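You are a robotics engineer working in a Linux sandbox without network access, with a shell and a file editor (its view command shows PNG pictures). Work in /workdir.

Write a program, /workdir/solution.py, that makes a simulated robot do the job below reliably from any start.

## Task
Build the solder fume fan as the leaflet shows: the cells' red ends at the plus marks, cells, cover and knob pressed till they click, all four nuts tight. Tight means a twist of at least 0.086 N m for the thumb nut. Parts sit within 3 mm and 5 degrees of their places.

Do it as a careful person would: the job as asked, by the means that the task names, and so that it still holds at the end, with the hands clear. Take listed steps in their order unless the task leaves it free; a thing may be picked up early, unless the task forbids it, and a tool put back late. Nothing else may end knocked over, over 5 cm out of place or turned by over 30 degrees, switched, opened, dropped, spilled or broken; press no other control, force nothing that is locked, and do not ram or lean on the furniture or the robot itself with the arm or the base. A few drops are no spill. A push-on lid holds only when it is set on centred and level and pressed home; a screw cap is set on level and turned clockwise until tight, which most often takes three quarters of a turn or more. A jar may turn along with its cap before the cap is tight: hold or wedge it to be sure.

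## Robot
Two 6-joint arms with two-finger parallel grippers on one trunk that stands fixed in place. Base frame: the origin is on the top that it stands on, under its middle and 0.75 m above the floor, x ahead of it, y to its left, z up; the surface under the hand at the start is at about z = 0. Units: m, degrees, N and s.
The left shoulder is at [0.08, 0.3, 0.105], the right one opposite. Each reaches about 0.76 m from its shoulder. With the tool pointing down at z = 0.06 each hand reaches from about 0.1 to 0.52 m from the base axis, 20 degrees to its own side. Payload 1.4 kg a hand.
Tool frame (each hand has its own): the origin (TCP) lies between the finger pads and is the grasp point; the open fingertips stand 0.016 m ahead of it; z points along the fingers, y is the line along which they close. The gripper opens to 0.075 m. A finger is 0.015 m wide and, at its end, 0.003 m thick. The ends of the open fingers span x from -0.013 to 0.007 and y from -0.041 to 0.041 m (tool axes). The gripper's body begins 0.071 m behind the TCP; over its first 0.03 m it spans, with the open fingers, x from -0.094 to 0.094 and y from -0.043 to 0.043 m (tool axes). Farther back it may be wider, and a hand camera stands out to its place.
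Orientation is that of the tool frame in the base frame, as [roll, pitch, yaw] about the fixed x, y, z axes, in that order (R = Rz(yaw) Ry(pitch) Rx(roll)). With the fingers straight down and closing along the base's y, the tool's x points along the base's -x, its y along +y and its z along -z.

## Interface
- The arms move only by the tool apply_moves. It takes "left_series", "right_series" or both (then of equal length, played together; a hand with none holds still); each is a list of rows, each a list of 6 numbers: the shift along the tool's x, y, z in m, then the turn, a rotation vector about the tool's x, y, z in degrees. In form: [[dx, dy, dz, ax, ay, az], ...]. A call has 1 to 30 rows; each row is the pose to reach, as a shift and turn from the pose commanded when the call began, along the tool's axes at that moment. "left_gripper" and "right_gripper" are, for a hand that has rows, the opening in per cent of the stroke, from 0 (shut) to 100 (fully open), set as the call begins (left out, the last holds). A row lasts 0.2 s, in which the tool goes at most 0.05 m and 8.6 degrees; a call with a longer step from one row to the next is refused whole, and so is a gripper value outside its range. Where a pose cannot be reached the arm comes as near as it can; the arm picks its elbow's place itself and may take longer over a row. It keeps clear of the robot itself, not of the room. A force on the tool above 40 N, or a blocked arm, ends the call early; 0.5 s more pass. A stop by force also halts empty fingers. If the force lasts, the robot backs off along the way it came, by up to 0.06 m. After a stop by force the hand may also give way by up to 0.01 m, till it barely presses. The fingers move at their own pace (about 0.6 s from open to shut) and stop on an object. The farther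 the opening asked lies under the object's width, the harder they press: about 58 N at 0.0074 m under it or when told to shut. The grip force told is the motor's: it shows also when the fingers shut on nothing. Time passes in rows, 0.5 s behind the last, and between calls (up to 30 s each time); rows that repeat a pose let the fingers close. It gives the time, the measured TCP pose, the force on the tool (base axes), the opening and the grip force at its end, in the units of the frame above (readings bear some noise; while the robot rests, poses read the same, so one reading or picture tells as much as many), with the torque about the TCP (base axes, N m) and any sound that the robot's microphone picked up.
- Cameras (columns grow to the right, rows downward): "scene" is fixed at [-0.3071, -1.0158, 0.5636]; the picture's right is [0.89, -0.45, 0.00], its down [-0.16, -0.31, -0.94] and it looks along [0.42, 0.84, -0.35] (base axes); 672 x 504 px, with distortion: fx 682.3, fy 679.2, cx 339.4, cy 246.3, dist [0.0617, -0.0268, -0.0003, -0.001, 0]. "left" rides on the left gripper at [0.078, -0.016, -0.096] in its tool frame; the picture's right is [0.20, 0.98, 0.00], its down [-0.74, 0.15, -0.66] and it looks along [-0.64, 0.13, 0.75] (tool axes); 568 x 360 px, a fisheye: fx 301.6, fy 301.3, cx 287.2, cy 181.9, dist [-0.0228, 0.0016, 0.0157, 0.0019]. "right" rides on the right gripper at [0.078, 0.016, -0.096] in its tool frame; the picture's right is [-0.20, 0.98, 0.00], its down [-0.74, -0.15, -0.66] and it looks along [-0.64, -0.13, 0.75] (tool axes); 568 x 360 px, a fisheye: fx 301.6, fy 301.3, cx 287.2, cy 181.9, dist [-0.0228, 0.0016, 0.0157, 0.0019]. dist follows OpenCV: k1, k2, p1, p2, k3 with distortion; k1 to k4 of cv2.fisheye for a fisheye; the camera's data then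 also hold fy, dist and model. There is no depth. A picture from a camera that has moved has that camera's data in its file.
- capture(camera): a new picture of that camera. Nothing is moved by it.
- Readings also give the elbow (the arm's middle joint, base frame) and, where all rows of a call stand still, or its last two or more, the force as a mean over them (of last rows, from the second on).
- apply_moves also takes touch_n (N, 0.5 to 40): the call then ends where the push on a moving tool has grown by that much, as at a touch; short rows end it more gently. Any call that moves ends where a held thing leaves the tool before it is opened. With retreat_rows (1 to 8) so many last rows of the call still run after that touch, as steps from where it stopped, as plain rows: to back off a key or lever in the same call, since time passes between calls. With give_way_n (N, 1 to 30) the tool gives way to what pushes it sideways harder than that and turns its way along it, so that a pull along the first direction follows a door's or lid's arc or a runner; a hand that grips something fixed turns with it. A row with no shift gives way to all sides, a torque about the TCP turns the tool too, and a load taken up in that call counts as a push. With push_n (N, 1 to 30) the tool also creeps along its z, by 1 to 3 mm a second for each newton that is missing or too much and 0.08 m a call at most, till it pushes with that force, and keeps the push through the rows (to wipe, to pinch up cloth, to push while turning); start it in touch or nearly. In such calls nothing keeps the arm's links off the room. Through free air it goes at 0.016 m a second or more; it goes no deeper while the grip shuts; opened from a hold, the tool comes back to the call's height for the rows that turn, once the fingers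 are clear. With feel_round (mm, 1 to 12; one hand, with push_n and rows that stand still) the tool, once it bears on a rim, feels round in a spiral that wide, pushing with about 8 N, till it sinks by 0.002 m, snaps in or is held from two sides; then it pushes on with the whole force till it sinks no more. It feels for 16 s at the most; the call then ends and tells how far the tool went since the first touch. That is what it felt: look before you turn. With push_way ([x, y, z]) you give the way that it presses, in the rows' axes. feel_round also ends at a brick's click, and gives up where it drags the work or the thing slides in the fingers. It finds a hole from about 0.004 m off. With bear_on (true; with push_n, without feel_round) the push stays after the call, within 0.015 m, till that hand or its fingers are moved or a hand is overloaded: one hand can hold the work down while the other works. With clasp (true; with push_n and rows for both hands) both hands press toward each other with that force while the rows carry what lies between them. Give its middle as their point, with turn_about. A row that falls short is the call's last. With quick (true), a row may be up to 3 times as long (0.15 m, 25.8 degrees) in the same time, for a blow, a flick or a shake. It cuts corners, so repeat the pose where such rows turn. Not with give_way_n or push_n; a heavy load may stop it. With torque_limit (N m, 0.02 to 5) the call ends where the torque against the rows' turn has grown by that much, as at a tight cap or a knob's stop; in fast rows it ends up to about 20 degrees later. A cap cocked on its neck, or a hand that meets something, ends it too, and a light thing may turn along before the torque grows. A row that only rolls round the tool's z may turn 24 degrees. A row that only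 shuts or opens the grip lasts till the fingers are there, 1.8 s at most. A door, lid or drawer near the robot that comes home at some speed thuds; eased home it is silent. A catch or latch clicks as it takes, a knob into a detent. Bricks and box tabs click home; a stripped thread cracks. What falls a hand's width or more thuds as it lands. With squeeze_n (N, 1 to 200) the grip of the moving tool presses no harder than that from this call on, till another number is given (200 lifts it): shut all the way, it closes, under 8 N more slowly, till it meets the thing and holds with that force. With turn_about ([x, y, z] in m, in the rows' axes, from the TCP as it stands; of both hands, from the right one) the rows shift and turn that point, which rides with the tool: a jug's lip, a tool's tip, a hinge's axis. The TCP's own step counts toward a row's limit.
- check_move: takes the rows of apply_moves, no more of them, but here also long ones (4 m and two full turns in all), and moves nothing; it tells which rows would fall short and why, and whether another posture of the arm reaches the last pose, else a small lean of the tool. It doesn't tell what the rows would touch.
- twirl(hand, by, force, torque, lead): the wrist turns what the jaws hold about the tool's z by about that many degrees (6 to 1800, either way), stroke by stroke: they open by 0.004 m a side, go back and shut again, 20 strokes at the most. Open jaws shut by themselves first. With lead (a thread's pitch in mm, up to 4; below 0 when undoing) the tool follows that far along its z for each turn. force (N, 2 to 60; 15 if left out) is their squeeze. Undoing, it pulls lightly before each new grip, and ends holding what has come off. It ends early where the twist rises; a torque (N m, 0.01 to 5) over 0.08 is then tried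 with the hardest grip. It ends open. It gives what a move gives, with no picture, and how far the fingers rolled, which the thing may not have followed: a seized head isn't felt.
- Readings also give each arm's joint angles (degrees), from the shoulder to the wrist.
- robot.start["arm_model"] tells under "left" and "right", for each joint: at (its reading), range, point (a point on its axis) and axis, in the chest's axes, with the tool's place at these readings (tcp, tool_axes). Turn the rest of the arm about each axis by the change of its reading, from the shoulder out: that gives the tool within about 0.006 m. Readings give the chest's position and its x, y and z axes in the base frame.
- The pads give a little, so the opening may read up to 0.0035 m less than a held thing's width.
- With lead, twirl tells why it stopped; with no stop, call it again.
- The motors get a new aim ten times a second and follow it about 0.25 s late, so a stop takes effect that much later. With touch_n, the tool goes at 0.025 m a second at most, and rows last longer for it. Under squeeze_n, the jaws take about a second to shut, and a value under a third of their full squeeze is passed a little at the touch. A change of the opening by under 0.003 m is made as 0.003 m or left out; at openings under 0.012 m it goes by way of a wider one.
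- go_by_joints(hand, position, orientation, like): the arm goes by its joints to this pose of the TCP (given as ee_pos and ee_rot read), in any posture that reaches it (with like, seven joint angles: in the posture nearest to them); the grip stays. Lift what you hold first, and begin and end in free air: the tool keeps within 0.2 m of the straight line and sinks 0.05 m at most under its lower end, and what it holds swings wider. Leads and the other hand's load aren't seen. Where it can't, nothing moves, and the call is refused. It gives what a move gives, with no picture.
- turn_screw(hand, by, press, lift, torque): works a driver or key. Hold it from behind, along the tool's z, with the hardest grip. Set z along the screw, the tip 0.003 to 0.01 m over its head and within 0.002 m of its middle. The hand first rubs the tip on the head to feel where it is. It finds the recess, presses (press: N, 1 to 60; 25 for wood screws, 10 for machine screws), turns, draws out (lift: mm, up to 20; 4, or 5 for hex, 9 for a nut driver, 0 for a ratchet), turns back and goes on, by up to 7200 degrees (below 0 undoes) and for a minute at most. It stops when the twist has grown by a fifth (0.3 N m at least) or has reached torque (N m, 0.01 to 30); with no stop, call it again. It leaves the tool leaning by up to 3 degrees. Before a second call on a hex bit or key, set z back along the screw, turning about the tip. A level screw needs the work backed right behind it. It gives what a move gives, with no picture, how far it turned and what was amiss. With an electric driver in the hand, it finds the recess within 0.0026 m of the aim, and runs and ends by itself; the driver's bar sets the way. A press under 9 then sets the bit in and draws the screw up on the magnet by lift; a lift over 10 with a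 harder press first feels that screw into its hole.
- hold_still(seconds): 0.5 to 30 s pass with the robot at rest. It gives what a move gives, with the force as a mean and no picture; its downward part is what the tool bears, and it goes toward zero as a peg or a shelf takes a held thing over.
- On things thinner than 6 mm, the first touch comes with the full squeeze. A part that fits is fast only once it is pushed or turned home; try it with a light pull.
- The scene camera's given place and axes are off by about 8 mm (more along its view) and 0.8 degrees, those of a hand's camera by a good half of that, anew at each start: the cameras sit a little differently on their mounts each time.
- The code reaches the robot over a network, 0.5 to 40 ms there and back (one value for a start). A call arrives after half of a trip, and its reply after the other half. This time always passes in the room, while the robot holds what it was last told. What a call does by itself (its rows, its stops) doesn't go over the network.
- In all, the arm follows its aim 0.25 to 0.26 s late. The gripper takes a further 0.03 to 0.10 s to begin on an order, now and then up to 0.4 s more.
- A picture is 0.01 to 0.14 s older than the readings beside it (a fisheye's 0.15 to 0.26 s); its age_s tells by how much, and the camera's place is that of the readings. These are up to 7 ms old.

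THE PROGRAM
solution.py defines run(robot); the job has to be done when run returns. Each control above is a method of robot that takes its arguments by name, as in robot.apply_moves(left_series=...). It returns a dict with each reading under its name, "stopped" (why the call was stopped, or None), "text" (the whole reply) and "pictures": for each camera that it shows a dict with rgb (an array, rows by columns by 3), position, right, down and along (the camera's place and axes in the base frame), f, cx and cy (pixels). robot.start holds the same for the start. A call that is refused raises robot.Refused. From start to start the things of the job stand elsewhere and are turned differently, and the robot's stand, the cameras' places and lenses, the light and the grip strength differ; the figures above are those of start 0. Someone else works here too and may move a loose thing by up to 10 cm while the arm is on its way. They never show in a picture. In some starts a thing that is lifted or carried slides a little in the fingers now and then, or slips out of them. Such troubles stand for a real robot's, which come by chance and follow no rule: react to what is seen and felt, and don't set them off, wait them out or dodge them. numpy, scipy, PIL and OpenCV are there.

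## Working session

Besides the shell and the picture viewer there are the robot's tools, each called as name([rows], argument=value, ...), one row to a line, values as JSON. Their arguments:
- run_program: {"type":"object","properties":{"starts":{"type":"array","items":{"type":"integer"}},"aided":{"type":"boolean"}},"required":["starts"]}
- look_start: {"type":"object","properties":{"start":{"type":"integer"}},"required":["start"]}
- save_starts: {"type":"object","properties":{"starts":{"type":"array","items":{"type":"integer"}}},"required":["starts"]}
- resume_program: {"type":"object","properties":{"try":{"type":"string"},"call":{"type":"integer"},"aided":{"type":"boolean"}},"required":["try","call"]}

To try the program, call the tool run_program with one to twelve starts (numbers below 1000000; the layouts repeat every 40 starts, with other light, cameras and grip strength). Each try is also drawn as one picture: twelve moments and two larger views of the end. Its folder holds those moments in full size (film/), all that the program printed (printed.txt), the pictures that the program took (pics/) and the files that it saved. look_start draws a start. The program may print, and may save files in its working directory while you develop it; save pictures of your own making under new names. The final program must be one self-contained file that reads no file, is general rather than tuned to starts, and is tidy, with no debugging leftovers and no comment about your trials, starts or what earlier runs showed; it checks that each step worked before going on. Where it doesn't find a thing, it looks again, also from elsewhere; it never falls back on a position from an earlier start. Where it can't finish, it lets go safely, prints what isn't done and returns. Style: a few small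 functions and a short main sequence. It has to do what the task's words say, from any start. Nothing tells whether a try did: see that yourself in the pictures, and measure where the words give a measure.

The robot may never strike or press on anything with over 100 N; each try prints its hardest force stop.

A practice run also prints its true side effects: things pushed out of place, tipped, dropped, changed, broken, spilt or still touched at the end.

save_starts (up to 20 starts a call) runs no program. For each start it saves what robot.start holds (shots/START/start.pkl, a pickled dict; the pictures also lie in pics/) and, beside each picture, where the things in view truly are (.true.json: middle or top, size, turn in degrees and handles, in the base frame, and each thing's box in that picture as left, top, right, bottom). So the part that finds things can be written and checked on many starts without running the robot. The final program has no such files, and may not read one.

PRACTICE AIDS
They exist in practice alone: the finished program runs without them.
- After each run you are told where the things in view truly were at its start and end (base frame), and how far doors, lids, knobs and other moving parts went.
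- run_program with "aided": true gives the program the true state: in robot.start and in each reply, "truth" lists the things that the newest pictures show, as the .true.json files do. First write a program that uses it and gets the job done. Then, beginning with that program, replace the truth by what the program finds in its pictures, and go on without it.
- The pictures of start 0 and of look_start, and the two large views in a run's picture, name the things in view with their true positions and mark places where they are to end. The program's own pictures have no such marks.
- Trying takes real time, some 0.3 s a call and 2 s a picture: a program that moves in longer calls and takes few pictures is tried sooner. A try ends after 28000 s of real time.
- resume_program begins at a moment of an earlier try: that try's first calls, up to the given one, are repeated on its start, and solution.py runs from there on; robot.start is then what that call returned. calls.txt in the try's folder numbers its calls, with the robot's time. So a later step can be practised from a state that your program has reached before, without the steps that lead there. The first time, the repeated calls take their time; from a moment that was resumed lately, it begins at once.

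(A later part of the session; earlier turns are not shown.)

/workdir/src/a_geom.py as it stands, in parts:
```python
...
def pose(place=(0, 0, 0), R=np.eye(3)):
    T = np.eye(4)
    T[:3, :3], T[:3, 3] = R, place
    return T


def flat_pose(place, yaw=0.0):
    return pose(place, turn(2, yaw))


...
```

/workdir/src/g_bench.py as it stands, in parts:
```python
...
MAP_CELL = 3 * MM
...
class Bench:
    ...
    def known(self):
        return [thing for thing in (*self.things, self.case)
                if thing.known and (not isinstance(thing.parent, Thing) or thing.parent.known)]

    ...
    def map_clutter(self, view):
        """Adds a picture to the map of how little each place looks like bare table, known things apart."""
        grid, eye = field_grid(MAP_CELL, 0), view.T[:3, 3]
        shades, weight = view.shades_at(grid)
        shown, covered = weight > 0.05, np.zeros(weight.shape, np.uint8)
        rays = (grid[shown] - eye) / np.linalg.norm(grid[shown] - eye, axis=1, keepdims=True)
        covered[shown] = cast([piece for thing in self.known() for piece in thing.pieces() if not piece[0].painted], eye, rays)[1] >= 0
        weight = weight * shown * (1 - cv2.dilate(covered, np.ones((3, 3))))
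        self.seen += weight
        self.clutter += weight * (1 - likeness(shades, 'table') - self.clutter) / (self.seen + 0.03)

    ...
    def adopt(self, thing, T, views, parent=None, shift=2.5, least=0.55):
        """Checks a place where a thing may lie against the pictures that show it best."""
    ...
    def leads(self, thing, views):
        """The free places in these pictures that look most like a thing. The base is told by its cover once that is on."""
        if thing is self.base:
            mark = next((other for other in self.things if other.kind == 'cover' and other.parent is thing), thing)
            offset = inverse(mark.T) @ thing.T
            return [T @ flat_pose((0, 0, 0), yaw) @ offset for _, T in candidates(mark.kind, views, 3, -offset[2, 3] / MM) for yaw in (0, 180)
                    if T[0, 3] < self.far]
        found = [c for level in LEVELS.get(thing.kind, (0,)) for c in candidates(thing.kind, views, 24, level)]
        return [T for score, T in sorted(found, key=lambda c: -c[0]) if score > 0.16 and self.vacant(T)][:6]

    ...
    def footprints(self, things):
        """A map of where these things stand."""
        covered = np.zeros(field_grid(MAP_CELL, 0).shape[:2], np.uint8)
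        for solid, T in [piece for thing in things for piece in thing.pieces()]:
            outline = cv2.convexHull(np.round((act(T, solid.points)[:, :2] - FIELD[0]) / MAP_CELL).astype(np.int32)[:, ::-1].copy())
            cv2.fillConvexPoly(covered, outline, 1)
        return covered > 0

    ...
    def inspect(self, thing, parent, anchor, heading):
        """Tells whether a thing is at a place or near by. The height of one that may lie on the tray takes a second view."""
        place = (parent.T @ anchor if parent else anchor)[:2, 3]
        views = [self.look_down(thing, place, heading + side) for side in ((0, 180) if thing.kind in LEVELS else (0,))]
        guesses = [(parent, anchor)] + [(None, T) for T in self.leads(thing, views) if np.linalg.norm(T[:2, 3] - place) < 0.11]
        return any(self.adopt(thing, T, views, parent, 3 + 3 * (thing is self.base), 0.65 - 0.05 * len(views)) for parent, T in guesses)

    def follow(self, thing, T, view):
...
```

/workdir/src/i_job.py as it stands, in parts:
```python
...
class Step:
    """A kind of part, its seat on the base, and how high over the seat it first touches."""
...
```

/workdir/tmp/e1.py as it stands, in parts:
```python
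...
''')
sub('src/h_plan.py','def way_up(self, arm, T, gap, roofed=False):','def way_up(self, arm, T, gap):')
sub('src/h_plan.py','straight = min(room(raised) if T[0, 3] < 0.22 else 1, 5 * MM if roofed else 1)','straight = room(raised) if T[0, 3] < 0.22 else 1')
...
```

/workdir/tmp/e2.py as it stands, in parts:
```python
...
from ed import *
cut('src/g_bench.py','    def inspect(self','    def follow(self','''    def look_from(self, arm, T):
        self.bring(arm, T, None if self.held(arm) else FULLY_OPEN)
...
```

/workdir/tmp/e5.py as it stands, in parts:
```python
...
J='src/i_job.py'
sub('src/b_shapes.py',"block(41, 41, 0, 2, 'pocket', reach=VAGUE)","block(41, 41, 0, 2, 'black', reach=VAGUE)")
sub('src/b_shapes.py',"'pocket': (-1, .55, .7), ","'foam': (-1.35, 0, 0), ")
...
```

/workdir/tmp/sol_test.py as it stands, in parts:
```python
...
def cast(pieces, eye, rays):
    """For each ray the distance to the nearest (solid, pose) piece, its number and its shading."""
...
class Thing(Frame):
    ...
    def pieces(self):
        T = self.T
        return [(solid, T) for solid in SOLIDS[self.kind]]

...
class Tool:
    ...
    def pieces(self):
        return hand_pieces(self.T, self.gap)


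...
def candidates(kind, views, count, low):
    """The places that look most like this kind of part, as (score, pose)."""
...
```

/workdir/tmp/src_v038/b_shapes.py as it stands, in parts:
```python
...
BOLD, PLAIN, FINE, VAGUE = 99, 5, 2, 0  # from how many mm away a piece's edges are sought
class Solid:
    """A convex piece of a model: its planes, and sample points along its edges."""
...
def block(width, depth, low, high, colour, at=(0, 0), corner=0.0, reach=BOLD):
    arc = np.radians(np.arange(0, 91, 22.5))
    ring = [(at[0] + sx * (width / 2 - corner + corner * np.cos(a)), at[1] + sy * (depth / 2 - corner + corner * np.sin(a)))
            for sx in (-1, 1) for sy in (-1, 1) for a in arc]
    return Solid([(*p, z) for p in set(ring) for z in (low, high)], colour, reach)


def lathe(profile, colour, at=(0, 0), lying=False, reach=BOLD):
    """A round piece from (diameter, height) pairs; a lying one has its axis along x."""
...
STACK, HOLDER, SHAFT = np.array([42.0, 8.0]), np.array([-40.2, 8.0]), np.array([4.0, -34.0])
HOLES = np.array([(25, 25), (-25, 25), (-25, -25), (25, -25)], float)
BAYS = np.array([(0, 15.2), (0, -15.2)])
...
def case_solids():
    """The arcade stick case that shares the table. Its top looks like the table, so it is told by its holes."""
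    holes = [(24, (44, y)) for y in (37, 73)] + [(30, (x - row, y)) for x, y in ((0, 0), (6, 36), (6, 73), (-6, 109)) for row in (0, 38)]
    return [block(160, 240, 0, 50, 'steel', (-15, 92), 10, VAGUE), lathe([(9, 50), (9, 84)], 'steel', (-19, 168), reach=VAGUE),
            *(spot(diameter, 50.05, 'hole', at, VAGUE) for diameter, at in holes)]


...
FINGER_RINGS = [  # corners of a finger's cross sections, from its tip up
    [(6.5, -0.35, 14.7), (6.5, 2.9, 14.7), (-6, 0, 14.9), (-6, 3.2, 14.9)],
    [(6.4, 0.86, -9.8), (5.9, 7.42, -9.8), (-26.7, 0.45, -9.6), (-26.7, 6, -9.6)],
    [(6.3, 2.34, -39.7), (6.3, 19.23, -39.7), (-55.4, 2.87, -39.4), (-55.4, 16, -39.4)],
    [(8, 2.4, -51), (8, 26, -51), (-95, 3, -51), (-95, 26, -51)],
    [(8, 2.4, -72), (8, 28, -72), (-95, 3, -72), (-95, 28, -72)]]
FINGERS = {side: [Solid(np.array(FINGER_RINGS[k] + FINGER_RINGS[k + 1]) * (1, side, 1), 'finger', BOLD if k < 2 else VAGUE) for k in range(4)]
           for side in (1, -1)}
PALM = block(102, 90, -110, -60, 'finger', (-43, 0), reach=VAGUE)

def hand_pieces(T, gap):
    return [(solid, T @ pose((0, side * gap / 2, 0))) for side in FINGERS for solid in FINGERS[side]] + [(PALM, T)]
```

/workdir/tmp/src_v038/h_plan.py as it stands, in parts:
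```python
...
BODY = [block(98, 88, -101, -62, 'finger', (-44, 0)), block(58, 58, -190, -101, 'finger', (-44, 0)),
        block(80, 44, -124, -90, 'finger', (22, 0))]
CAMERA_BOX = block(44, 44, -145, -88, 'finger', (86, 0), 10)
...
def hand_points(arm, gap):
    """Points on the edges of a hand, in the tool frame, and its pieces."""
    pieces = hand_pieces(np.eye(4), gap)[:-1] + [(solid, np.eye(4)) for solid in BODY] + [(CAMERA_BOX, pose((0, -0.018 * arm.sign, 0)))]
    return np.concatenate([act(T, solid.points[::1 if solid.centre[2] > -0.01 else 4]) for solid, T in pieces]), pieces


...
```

```bash
cd /workdir; cat src/i_job.py
```

```text
# ---------------------------------------------------------------- taking and leaving parts

class Step:
    """A kind of part, its seat on the base, and how high over the seat it first touches."""

    def __init__(self, kind, at, height, entry):
        self.kind, self.seat, self.entry = kind, pose(np.r_[at, height] * MM), entry * MM
        self.floor = (height + (entry if kind == 'filter' else 0) + 2.5) * MM  # the fingers stay over this
        self.part, self.clicked, self.done = None, False, False


SOFT_GRIPS = {'spacer': 0.0092, 'filter': 0.036}  # openings that hold these without squashing them
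FIRM_GRIPS = ('nut', 'knob')  # these keep their angle in the fingers better than a picture could tell it
REGRIP_COST = 2.5


def sliding(arm, thing):
    """The covariance for a held part, which may slide down between the pads or turn there."""
    down = np.r_[arm.tool.T[2, :3] * MM, 0, 0, 0]
    if thing.kind in FIRM_GRIPS:
        return 0.35 ** 2 * np.outer(down, down)
    return 1.5 ** 2 * np.outer(down, down) + np.diag(spread(0.25, 0.1, 0.25, 0.1, 1.5, 0.1))


def holds(arm, kind):
    return arm.clasps() and -3.6 < arm.tool.gap / MM - GRIPS[kind][0] < 0.4 + 4 * abs(arm.tool.T[2, 1])


def head_room(kind):
    """How far a hand must rise from its grip till the fingertips are over the part."""
    return max(solid.points[:, 2].max() for solid in SOLIDS[kind]) - GRIPS[kind][1] * MM + 4 * MM


def snug_gap(kind):
    return (GRIPS[kind][0] + 5) * MM


def require(bench, arm, doubts):
    """Looks at some things. One that doesn't show, and isn't felt in the hand, has to be found again."""
    for thing in bench.sight(arm, doubts):
        if thing.parent is not arm.tool or not holds(arm, thing.kind):
            thing.known = thing.parent is arm.tool
            raise Setback(f'the {thing.kind} is not where it should be')


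def seat_ratings(bench, thing, step):
    return Planner(bench, thing, step.floor).ratings(bench.base.T @ step.seat, snug_gap(step.kind), step.entry + 8 * MM)


def choose_grip(bench, parts, step):
    """The part, arm and grip that serve a step best, and the least cost that any grip has at the seat."""
    seats = seat_ratings(bench, parts[0], step)
    ideal = min(cost for cost, _ in seats.values())
    options = [(cost + min(seats[key][0], ideal + REGRIP_COST + 0.5), thing, key[0], G) for thing in parts
               for key, (cost, G) in Planner(bench, thing).ratings(thing.T, open_gap(step.kind), head_room(step.kind)).items()]
    cost, thing, arm, G = min(options, key=lambda option: option[0])
    if cost == np.inf:
        raise Setback(f'the {step.kind} or its seat is out of reach')
    return thing, arm, G, ideal


def approach(bench, arm, thing, G):
    """Brings the open fingers down round a part. They leave the height of its top only once they are in line with it."""
    kind, exposed, trim = thing.kind, thing.peephole is None, np.array([0, 0, -MM, 0, 0, 0])
    height, over = head_room(kind), Obstacles([bench.trunk]).way_up(arm, thing.T @ G, open_gap(kind))[1] if exposed else crept
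    bench.bring(arm, over(thing.T @ G, height + 0.026), open_gap(kind))
    require(bench, arm, {thing: pushed(1.5, 1)})
    for ease in np.linspace(0, 1, 8):
        with contextlib.suppress(OutOfReach):
            arm.glide(nudged(over(thing.T @ G, height), trim), shift=0.012)
        trim = np.clip(trim + 0.6 * (arm.lag() * (1, 1, 1, 0, 0, 0) - trim), -8 * MM, 8 * MM)
        require(bench, arm, {thing: pushed(0.7, 0.5)} if exposed else {})
        miss = twist_between(arm.tool.T, thing.T @ G)
        across, above = abs(miss[:3] @ arm.tool.T[:3, 1]) / MM, -miss[2] / MM
        along = np.sqrt(max(miss[:2] @ miss[:2] / MM ** 2 - across ** 2, 0))
        if not height and across < 1.5 + 1.8 * ease and along < 1.3 + 2.5 * ease and -1.2 - ease < above < 2.2:
            return
        if height and above > height / MM + 9:
            break
        height = 0 if across < (1.5 if height else 3) + ease and (height or above < 6) else head_room(kind)
    raise Setback(f'the fingers did not get down round the {kind}')


def shut_on(arm, kind):
    """Grips a part. A spacer that resists more than it should is askew or has its hole squashed, and is taken anew."""
    for attempt in range(5):
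        arm.grip(SOFT_GRIPS.get(kind, 0), rows=5)
        if kind != 'spacer' or arm.squeeze < 14.5 + 1.5 * attempt:
            return holds(arm, kind)
        arm.grip(snug_gap(kind))
    return False


def pick(bench, arm, thing, G):
    """Grips a part and lifts it a little. The fingers square and centre it as they shut."""
    bench.blocked.append(thing.T @ G)
    approach(bench, arm, thing, G)
    if not shut_on(arm, thing.kind):
        raise Setback(f'the fingers did not get hold of the {thing.kind}')
    place = thing.parent, thing.local
    H = inverse(arm.tool.T) @ thing.T
    if SYMMETRY[thing.kind]:
        k = np.abs(H[1, :3]).argmax()
        H[:3, :3] = Rotation.align_vectors([(0, 1, 0)], [H[:3, k] * np.sign(H[1, k])])[0].as_matrix() @ H[:3, :3]
    H[1, 3] = -H[1, 2] * 6 * MM
    firm = thing.kind in FIRM_GRIPS
    thing.put(arm.tool, H, spread(0.6, 0.25, 0.3, 0.3, 0.3, 0.3) if firm else spread(0.5, 0.25, 0.4, 0.4, 1, 0.4))
    squeezed = spread(0.2, 0, 0, 0, 0, 0) if firm else spread(0.7, 0.1, 0.1, 0.1, 1.5, 0.1)
    if bench.sight(arm, {thing: squeezed}) and thing.kind == 'spacer' and thing.peephole is None:
        thing.put(*place, lying(2, 0))
        raise Setback('the spacer does not show between the fingers')
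    with contextlib.suppress(OutOfReach):
        arm.glide(arm.eased(raised(arm.tool.T, 0.012) if thing.peephole is None else crept(arm.tool.T, 0.02)), rest=1)
    thing.searches, thing.peephole = 0, None
    if not holds(arm, thing.kind):
        raise Setback(f'the {thing.kind} has slipped')
    bench.blocked.pop()


def let_go(arm, thing, parent, place, variances):
    """Opens the fingers a little and draws them straight up, clear of the rods."""
    arm.grip(snug_gap(thing.kind))
    thing.put(parent, place, variances)
    arm.glide(arm.eased(raised(arm.tool.T, max(0.095 - arm.tool.T[2, 3], 0.02))))


def put_aside(bench, arm, thing, step):
    """Sets a held part down on the bare table, turned so that a good grip for its seat can be had."""
    kind, planner, options = thing.kind, Planner(bench, thing), []
    seats = seat_ratings(bench, thing, step)
    for spot, yaw in itertools.product(planner.spots(thing), range(0, SYMMETRY[kind] or 1, 30)):
        place = flat_pose(spot, yaw)
        onward = min(cost + seats[key][0] for key, (cost, _) in planner.ratings(place, open_gap(kind), head_room(kind)).items())
        options += [(min(onward, 50) + planner.cost(arm, place @ S @ inverse(thing.local), snug_gap(kind), 0.02), place @ S)
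                    for S in symmetric_turns(kind)]
    place = min(options, key=lambda option: option[0])[1]
    bench.bring(arm, raised(place @ inverse(thing.local), 0.02))
    bench.sight(arm, {thing: sliding(arm, thing)})
    arm.glide(arm.eased(raised(place @ inverse(thing.local), -3 * MM)), shift=0.008)
    let_go(arm, thing, None, flat_pose((*thing.T[:2, 3], place[2, 3]), yaw_of(thing.T)), lying(1.5, 3))


# ---------------------------------------------------------------- fitting parts

CLICKING = ('cell', 'cover', 'knob')
ENTERED = {'nut': 1.1, 'filter': 1.8}  # mm; a thread, or the fingers on the frame's rim, let these sink only a little


class Fitting:
    """Guides a held part onto its seat."""

    def __init__(self, bench, arm, step, ideal):
        self.bench, self.arm, self.step, self.thing, self.trim = bench, arm, step, step.part, np.zeros(6)
        self.dither = pose()
        planner, grip = Planner(bench, self.thing, step.floor), inverse(self.thing.local)
        cost, self.seat = min(((planner.cost(arm, bench.base.T @ step.seat @ S @ grip, snug_gap(step.kind), step.entry + 8 * MM),
                                step.seat @ S) for S in symmetric_turns(step.kind)), key=lambda option: option[0])
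        if cost > ideal + REGRIP_COST or abs(grip[2, 1]) > 0.1:
            raise Setback(f'the {step.kind} needs another grip')
        arm.sounds = ''

    def hand(self):
        """The hand's pose with the part on its seat."""
        return self.bench.base.T @ self.seat @ self.dither @ inverse(self.thing.local)

    def height(self):
        return self.thing.T[2, 3] - (self.bench.base.T @ self.seat)[2, 3]

    def move(self, *heights, shift=0.005):
        self.arm.glide(*(nudged(raised(self.hand(), height), self.trim) for height in heights), shift=shift)
        if not holds(self.arm, self.step.kind):
            raise Setback(f'the {self.step.kind} has slipped')

    def enter(self):
        """Hovers over the seat, lines the part up by sight and lowers it till it has gone in, trying ever farther around."""
        bench, arm, thing, entry = self.bench, self.arm, self.thing, self.step.entry
        guided, doubts, touches = thing.kind in ('cell', 'cover'), {bench.base: pushed(0.5, 0.3)}, 0
        bench.bring(arm, raised(self.hand(), entry + 0.02))
        require(bench, arm, {thing: sliding(arm, thing), bench.base: pushed(1, 0.5)})
        for attempt in range(16):
            self.move(entry + 8 * MM, entry + MM)
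            require(bench, arm, doubts)
            miss = twist_between(arm.tool.T, self.hand()) * (1, 1, 0, 0, 0, bool(SYMMETRY[thing.kind]))
            self.trim += 0.55 * miss
            if np.linalg.norm(miss * (1, 1, 1, 1, 1, 0.035)) < (1.3 if guided else 0.7 + 0.05 * attempt) * MM:
                self.move(entry - 7 * MM)
                if thing.kind == 'nut' and self.height() < MM:
                    raise Setback('a nut has missed its rod')
                if guided or self.height() < entry - ENTERED.get(thing.kind, 2.5) * MM:
                    return
                if thing.kind != 'filter':  # the touch may have shifted it; the filter shows too badly here to tell
                    doubts[thing] = sliding(arm, thing) / 4
                touches += 1
                self.dither = pose(turn(2, 137.5 * touches)[:, 0] * 0.45 * np.sqrt(touches) * MM)
        raise Setback(f'the {thing.kind} did not go in')

    def press_home(self):
        """Lowers the part onto its seat, and presses one that clicks till it does."""
        kind, entry = self.step.kind, self.step.entry
        for height in np.linspace(entry - 7 * MM, -4 * MM, int(entry / 0.025) + 2)[1:]:
            self.move(height, shift=0.006)
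        forces = [7, 12, 17, 22, 27, 32] if kind in CLICKING else [5, 9, 13]
        while not self.clicked() and (kind in CLICKING or self.height() > 2.5 * MM):
            if not forces:
                raise Setback(f'the {kind} did not go home')
            self.arm.bear_down(nudged(self.hand(), self.trim), self.thing.local[:3, 3], forces.pop(0))
        self.move(self.height() - 2 * MM, shift=0.008)

    def clicked(self):
        return 'snap' in self.arm.sounds

    def lower(self):
        """The filter drops into its pocket, a nut gets its first turn, and all else is taken right down."""
        if self.thing.kind == 'filter':
            self.move(6 * MM)
        elif self.thing.kind == 'nut':
            G = flat_pose((0, 0, 0), yaw_of(self.bench.base.T @ self.seat)) @ inverse(self.thing.local)
            Wrench(self.bench, self.arm, self.step, G).stroke()
        else:
            self.press_home()

    def finish(self):
        """Brings the part home, lets go and looks at it. Only a part that cannot be fast yet is ever lifted off again."""
        bench, thing, doubt = self.bench, self.thing, spread(0.5, 0.5, 1, 1, 1, 1)
        try:
            self.lower()
        except Setback:
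            if self.arm.clasps() and not self.clicked() and thing.kind != 'nut':
                raise
        self.step.clicked = self.clicked()
        if thing.kind == 'nut':
            return let_go(self.arm, thing, bench.base, raised(self.seat, FREE_THREAD), np.zeros(6))
        let_go(self.arm, thing, bench.base, self.seat, doubt)
        require(bench, self.arm, {bench.base: pushed(1, 0.5)} | ({} if self.step.clicked else {thing: doubt}))


def seated(bench, step):
    """Whether a step's part has clicked, is on its thread, or has been seen on its seat."""
    if step.kind in CLICKING:
        return step.clicked
    if not (step.part and step.part.known and step.part.parent is bench.base):
        return False
    T, period = inverse(step.seat) @ step.part.local, SYMMETRY[step.kind] or 1e-3
    misses = np.array([np.linalg.norm(T[:2, 3]) / (2.8 * MM), T[2, 3] / (2.5 * MM), tilt_of(T) / 4.5,
                       ((yaw_of(T) + period / 2) % period - period / 2) / 4.5])
    return step.kind == 'nut' or abs(misses).max() < (3 if step.kind == 'filter' else 1)  # black on black shows badly


# ---------------------------------------------------------------- tightening nuts

TIGHT = 0.14  # N m, with a margin over the 0.086 asked for
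PITCH, FREE_THREAD, WRENCH_GAP = 0.7 * MM, 4 * MM, 29 * MM


class Wrench:
    """Turns a nut on its rod, stroke by stroke, with the whole hand going round the rod."""

    def __init__(self, bench, arm, step, G):
        self.bench, self.arm, self.step, self.G, self.angle = bench, arm, step, G, 0.0

    def hand(self, angle, press=0.0):
        rod = self.bench.base.T @ self.step.seat
        return flat_pose((*rod[:2, 3], self.step.part.T[2, 3] - press), angle) @ self.G

    def height(self):
        return self.step.part.T[2, 3] - (self.bench.base.T @ self.step.seat)[2, 3]

    def limit(self, way):
        """The angle at which a turn clockwise (-1) or back (1) runs out of room."""
        trunk = Obstacles([self.bench.trunk])
        for angle in self.angle + way * np.arange(0, 300, 5):
            T = self.hand(angle + 5 * way)
            if self.arm.tool.room(self.arm.tool.angles_for(T)) < 3 or trunk.clearances(self.arm, T, WRENCH_GAP).min() < 5 * MM:
                break
        return angle

    def sweep(self, way, pace, press=0.0, wait=0, **options):
        """Turns as far as there is room, by pace degrees a row. Tells whether the torque limit ended it."""
        end = self.limit(way)
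        angles = np.r_[[self.angle] * wait, self.angle + (end - self.angle) * eased_steps(abs(end - self.angle) / pace), end, end]
        stopped = self.arm.send([self.arm.tool.angles_for(self.hand(angle, press)) for angle in angles], quick=True, **options)
        self.angle = (yaw_of(self.arm.tool.T @ inverse(self.G)) - end + 30) % 360 + end - 30 if stopped else end
        return stopped

    def stroke(self):
        """One turn clockwise, slower near the seat. Gives the angle turned, and whether the nut's twist ended it."""
        start = self.angle
        stopped = self.sweep(-1, 15 if self.height() > 0.8 * MM else 10, 2.5 * MM, torque_limit=TIGHT)
        return start - self.angle, stopped


def widest_wrench(bench, step):
    """The arm, wound back round a nut, that can make the longest strokes."""
    options = []
    for arm, heading in itertools.product(bench.arms, range(0, 360, 60)):
        wrench = Wrench(bench, arm, step, raised(grip_pose('nut', heading, 0), MM))
        wrench.angle = end = wrench.limit(-1)
        wrench.angle = wrench.limit(1)
        options.append((wrench.angle - end - 25 * arm.parked, wrench))
    return max(options, key=lambda option: option[0])[1]


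def tighten(bench, step):
    """Screws a nut down till it resists with enough twist right at the start of a stroke."""
    wrench, nut, turned = widest_wrench(bench, step), step.part, 0
    arm, drift = wrench.arm, {bench.base: pushed(1, 1)}
    bench.bring(arm, raised(wrench.hand(wrench.angle), 0.03), WRENCH_GAP)
    require(bench, arm, drift)
    arm.glide(wrench.hand(wrench.angle), shift=0.01)
    while turned < 1.7 * 360 * FREE_THREAD / PITCH:
        require(bench, arm, drift)
        arm.send([arm.tool.angles_for(wrench.hand(wrench.angle))] * 4, gap=0)
        if not holds(arm, 'nut'):
            nut.known = False
            raise Setback('a nut is not on its rod')
        angle, stopped = wrench.stroke()
        turned += max(angle, 60)
        nut.put(bench.base, raised(step.seat, max(wrench.height() - PITCH * angle / 360, 0) * (not stopped)), np.zeros(6))
        if stopped and angle < 50:
            arm.grip(WRENCH_GAP)
            return arm.glide(arm.eased(raised(arm.tool.T, 0.025)))
        wrench.sweep(1, 20, wait=3, gap=WRENCH_GAP)
    raise Fruitless('a nut does not come tight')


# ---------------------------------------------------------------- the job

def leaflet():
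    return ([Step('cell', HOLDER + bay, 27, 12) for bay in BAYS] + [Step('cover', HOLDER, 16, 20), Step('knob', SHAFT, 18, 9.6)]
            + [Step('spacer', STACK + hole, 16, 57) for hole in HOLES]
            + [Step('fan', STACK, 25, 48), Step('frame', STACK, 50, 23), Step('filter', STACK, 52, 10), Step('guard', STACK, 62, 11)]
            + [Step('nut', STACK + hole, 67.4, 5.6) for hole in HOLES])


def empty_hands(bench, step):
    """Lets go of what has not been lifted, puts a held part aside, or notes that it has been dropped."""
    for arm in bench.arms:
        if arm.clasps() and not bench.held(arm):
            arm.grip(arm.tool.gap + 8 * MM)
    if not bench.base.known:
        with contextlib.suppress(Fruitless):
            bench.find(bench.base)
    for arm in bench.arms:
        thing = bench.held(arm)
        if thing and arm.clasps():
            put_aside(bench, arm, thing, step)
        elif thing:
            thing.put(None, flat_pose(thing.T[:3, 3] * (1, 1, 0)), np.zeros(6))
            thing.known = False


def mount(bench, step, parts):
    """Fetches the handiest of some parts, or the one that sits badly, and puts it on its seat."""
    step.part, arm, G, ideal = choose_grip(bench, [thing for thing in parts if thing.parent] or parts, step)
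    pick(bench, arm, step.part, G)
    fitting = Fitting(bench, arm, step, ideal)
    fitting.enter()
    fitting.finish()


def try_step(bench, step, parts):
    empty_hands(bench, step)
    if not bench.base.known:
        raise Fruitless('the base was not found')
    for thing in sorted(parts, key=lambda thing: thing is not step.part):
        if not thing.known and (thing is step.part or not any(other.known for other in parts)):
            with contextlib.suppress(Fruitless):
                bench.find(thing)
    parts = [thing for thing in parts if thing.known]
    if not parts:
        raise Fruitless(f'no {step.kind} was found')
    if not seated(bench, step):
        mount(bench, step, parts)
    if not seated(bench, step):
        raise Setback(f'the {step.kind} is not on its seat')
    if step.kind == 'nut':
        tighten(bench, step)


def carry_out(bench, step, steps):
    """Does a step, trying again after setbacks."""
    step.done, patience = False, 12
    parts = [thing for thing in bench.things if thing.kind == step.kind and not any(s.done and s.part is thing for s in steps)]
    while patience > 0:
        try:
            try_step(bench, step, parts)
            step.done = True
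            return
        except Setback as setback:
            print(f'Setback: {setback}.')
            patience -= setback.cost
    empty_hands(bench, step)
    raise Setback(f'the {step.kind} could not be fitted')


def park_arms(bench):
    for arm in bench.arms:
        with contextlib.suppress(Setback):
            bench.park(arm)


def look_round(bench):
    """Surveys the table, and again from other angles if the base does not show."""
    for swivel in (0, 15, -15):
        try:
            return bench.take_stock(bench.survey(swivel))
        except Setback as setback:
            print(f'Setback: {setback}.')
            park_arms(bench)
    raise Setback('the table could not be surveyed')


def run(robot):
    bench, steps = Bench(robot), leaflet()
    try:
        look_round(bench)
        for step in steps + steps[-4:]:  # the nuts are tried a second time once all are on
            carry_out(bench, step, steps)
    except Setback as setback:
        print(f'Giving up: {setback}.')
    park_arms(bench)
    undone = [step.kind for step in steps if not step.done]
    print('Not done: ' + ', '.join(undone) + '.' if undone else 'The fume fan is built.')
```

```bash
cd /workdir; cat dev/ed.py | head -30; python - <<'EOF'
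import re
def sub(path, old, new):
    s = open(path).read()
    assert s.count(old) == 1, (path, old, s.count(old))
    open(path, 'w').write(s.replace(old, new))

sub('src/b_shapes.py', """    holes = [(24, (44, y)) for y in (37, 73)] + [(30, (x - row, y)) for x, y in ((0, 0), (6, 36), (6, 73), (-6, 109)) for row in (0, 38)]
    return [block(160, 240, 0, 50, 'steel', (-15, 92), 10, VAGUE), lathe([(9, 50), (9, 84)], 'steel', (-19, 168), reach=VAGUE),
""", """    holes = [(24, (44, y)) for y in (37, 73)]
    holes += [(30, (x - row, y)) for x, y in ((0, 0), (6, 36), (6, 73), (-6, 109)) for row in (0, 38)]
    return [block(160, 240, 0, 50, 'steel', (-15, 92), 10, VAGUE), lathe([(9, 50), (9, 84)], 'steel', (-19, 168), reach=VAGUE),
""")
sub('src/b_shapes.py', """FINGERS = {side: [Solid(np.array(FINGER_RINGS[k] + FINGER_RINGS[k + 1]) * (1, side, 1), 'finger', BOLD if k < 2 else VAGUE) for k in range(4)]
           for side in (1, -1)}
""", """FINGERS = {side: [Solid(np.array(FINGER_RINGS[k] + FINGER_RINGS[k + 1]) * (1, side, 1), 'finger', BOLD if k < 2 else VAGUE)
                  for k in range(4)] for side in (1, -1)}
""")
sub('src/g_bench.py', """        covered[shown] = cast([piece for thing in self.known() for piece in thing.pieces() if not piece[0].painted], eye, rays)[1] >= 0
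""", """        pieces = [piece for thing in self.known() for piece in thing.pieces() if not piece[0].painted]
        covered[shown] = cast(pieces, eye, rays)[1] >= 0
""")
sub('src/g_bench.py', """            return [T @ flat_pose((0, 0, 0), yaw) @ offset for _, T in candidates(mark.kind, views, 3, -offset[2, 3] / MM) for yaw in (0, 180)
                    if T[0, 3] < self.far]
""", """            return [T @ flat_pose((0, 0, 0), yaw) @ offset for _, T in candidates(mark.kind, views, 3, -offset[2, 3] / MM)
                    for yaw in (0, 180) if T[0, 3] < self.far]
""")
sub('src/g_bench.py', """            outline = cv2.convexHull(np.round((act(T, solid.points)[:, :2] - FIELD[0]) / MAP_CELL).astype(np.int32)[:, ::-1].copy())
            cv2.fillConvexPoly(covered, outline, 1)
""", """            cells = np.round((act(T, solid.points)[:, :2] - FIELD[0]) / MAP_CELL).astype(np.int32)
            cv2.fillConvexPoly(covered, cv2.convexHull(cells[:, ::-1].copy()), 1)
""")
sub('src/g_bench.py', """        return any(self.adopt(thing, T, views, parent, 3 + 3 * (thing is self.base), 0.65 - 0.05 * len(views)) for parent, T in guesses)
""", """        shift, least = 3 + 3 * (thing is self.base), 0.65 - 0.05 * len(views)
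        return any(self.adopt(thing, T, views, parent, shift, least) for parent, T in guesses)
""")
sub('src/h_plan.py', """    pieces = hand_pieces(np.eye(4), gap)[:-1] + [(solid, np.eye(4)) for solid in BODY] + [(CAMERA_BOX, pose((0, -0.018 * arm.sign, 0)))]
""", """    pieces = hand_pieces(np.eye(4), gap)[:-1] + [(solid, np.eye(4)) for solid in BODY]
    pieces.append((CAMERA_BOX, pose((0, -0.018 * arm.sign, 0))))
""")
sub('src/i_job.py', """    return ([Step('cell', HOLDER + bay, 27, 12) for bay in BAYS] + [Step('cover', HOLDER, 16, 20), Step('knob', SHAFT, 18, 9.6)]
            + [Step('spacer', STACK + hole, 16, 57) for hole in HOLES]
            + [Step('fan', STACK, 25, 48), Step('frame', STACK, 50, 23), Step('filter', STACK, 52, 10), Step('guard', STACK, 62, 11)]
            + [Step('nut', STACK + hole, 67.4, 5.6) for hole in HOLES])
""", """    return [*(Step('cell', HOLDER + bay, 27, 12) for bay in BAYS),
            Step('cover', HOLDER, 16, 20),
            Step('knob', SHAFT, 18, 9.6),
            *(Step('spacer', STACK + hole, 16, 57) for hole in HOLES),
            Step('fan', STACK, 25, 48),
            Step('frame', STACK, 50, 23),
            Step('filter', STACK, 52, 10),
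            Step('guard', STACK, 62, 11),
            *(Step('nut', STACK + hole, 67.4, 5.6) for hole in HOLES)]
""")
EOF
bash dev/build.sh; cp solution.py tmp/solution_v039.py; rm -rf tmp/src_v039; cp -r src tmp/src_v039; cat dev/mk.sh; cd dev; time OMP_NUM_THREADS=1 timeout 500 python t_dry.py 10 2>&1 | tail -15
```

```text
def sub(path,a,b,n=1):
    path='/workdir/'+path
    s=open(path).read(); assert s.count(a)>=1,(path,a); assert n==0 or s.count(a)==n,(path,a,s.count(a)); open(path,'w').write(s.replace(a,b))
def cut(path,start,end,new):
    path='/workdir/'+path
    s=open(path).read(); assert s.count(start)==1,(start,s.count(start)); a=s.index(start); b=s.index(end,a+1) if end else len(s); open(path,'w').write(s[:a]+new+s[b:])
1767 solution.py
#!/bin/bash
# snapshot src and write a tracing solution.py
cd /workdir; d=/workdir/tmp/snap_$(date +%d%H%M%S); cp -r src $d
cat > solution.py <<E
import sys,os; sys.path.insert(0,'/workdir/dev'); os.environ['SRC']='$d'
import tr
def run(robot): tr.go(robot)
E
echo $d
10 t660 n360 p168 cpu236 room1 knR0 0/3 spL0 0/5 fiL0 6/1 Setback: a nut has missed its rod.@mount,enter GIVE UP the nut could not be fitted
real	4m5.658s
user	3m57.129s
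sys	0m0.197s
```

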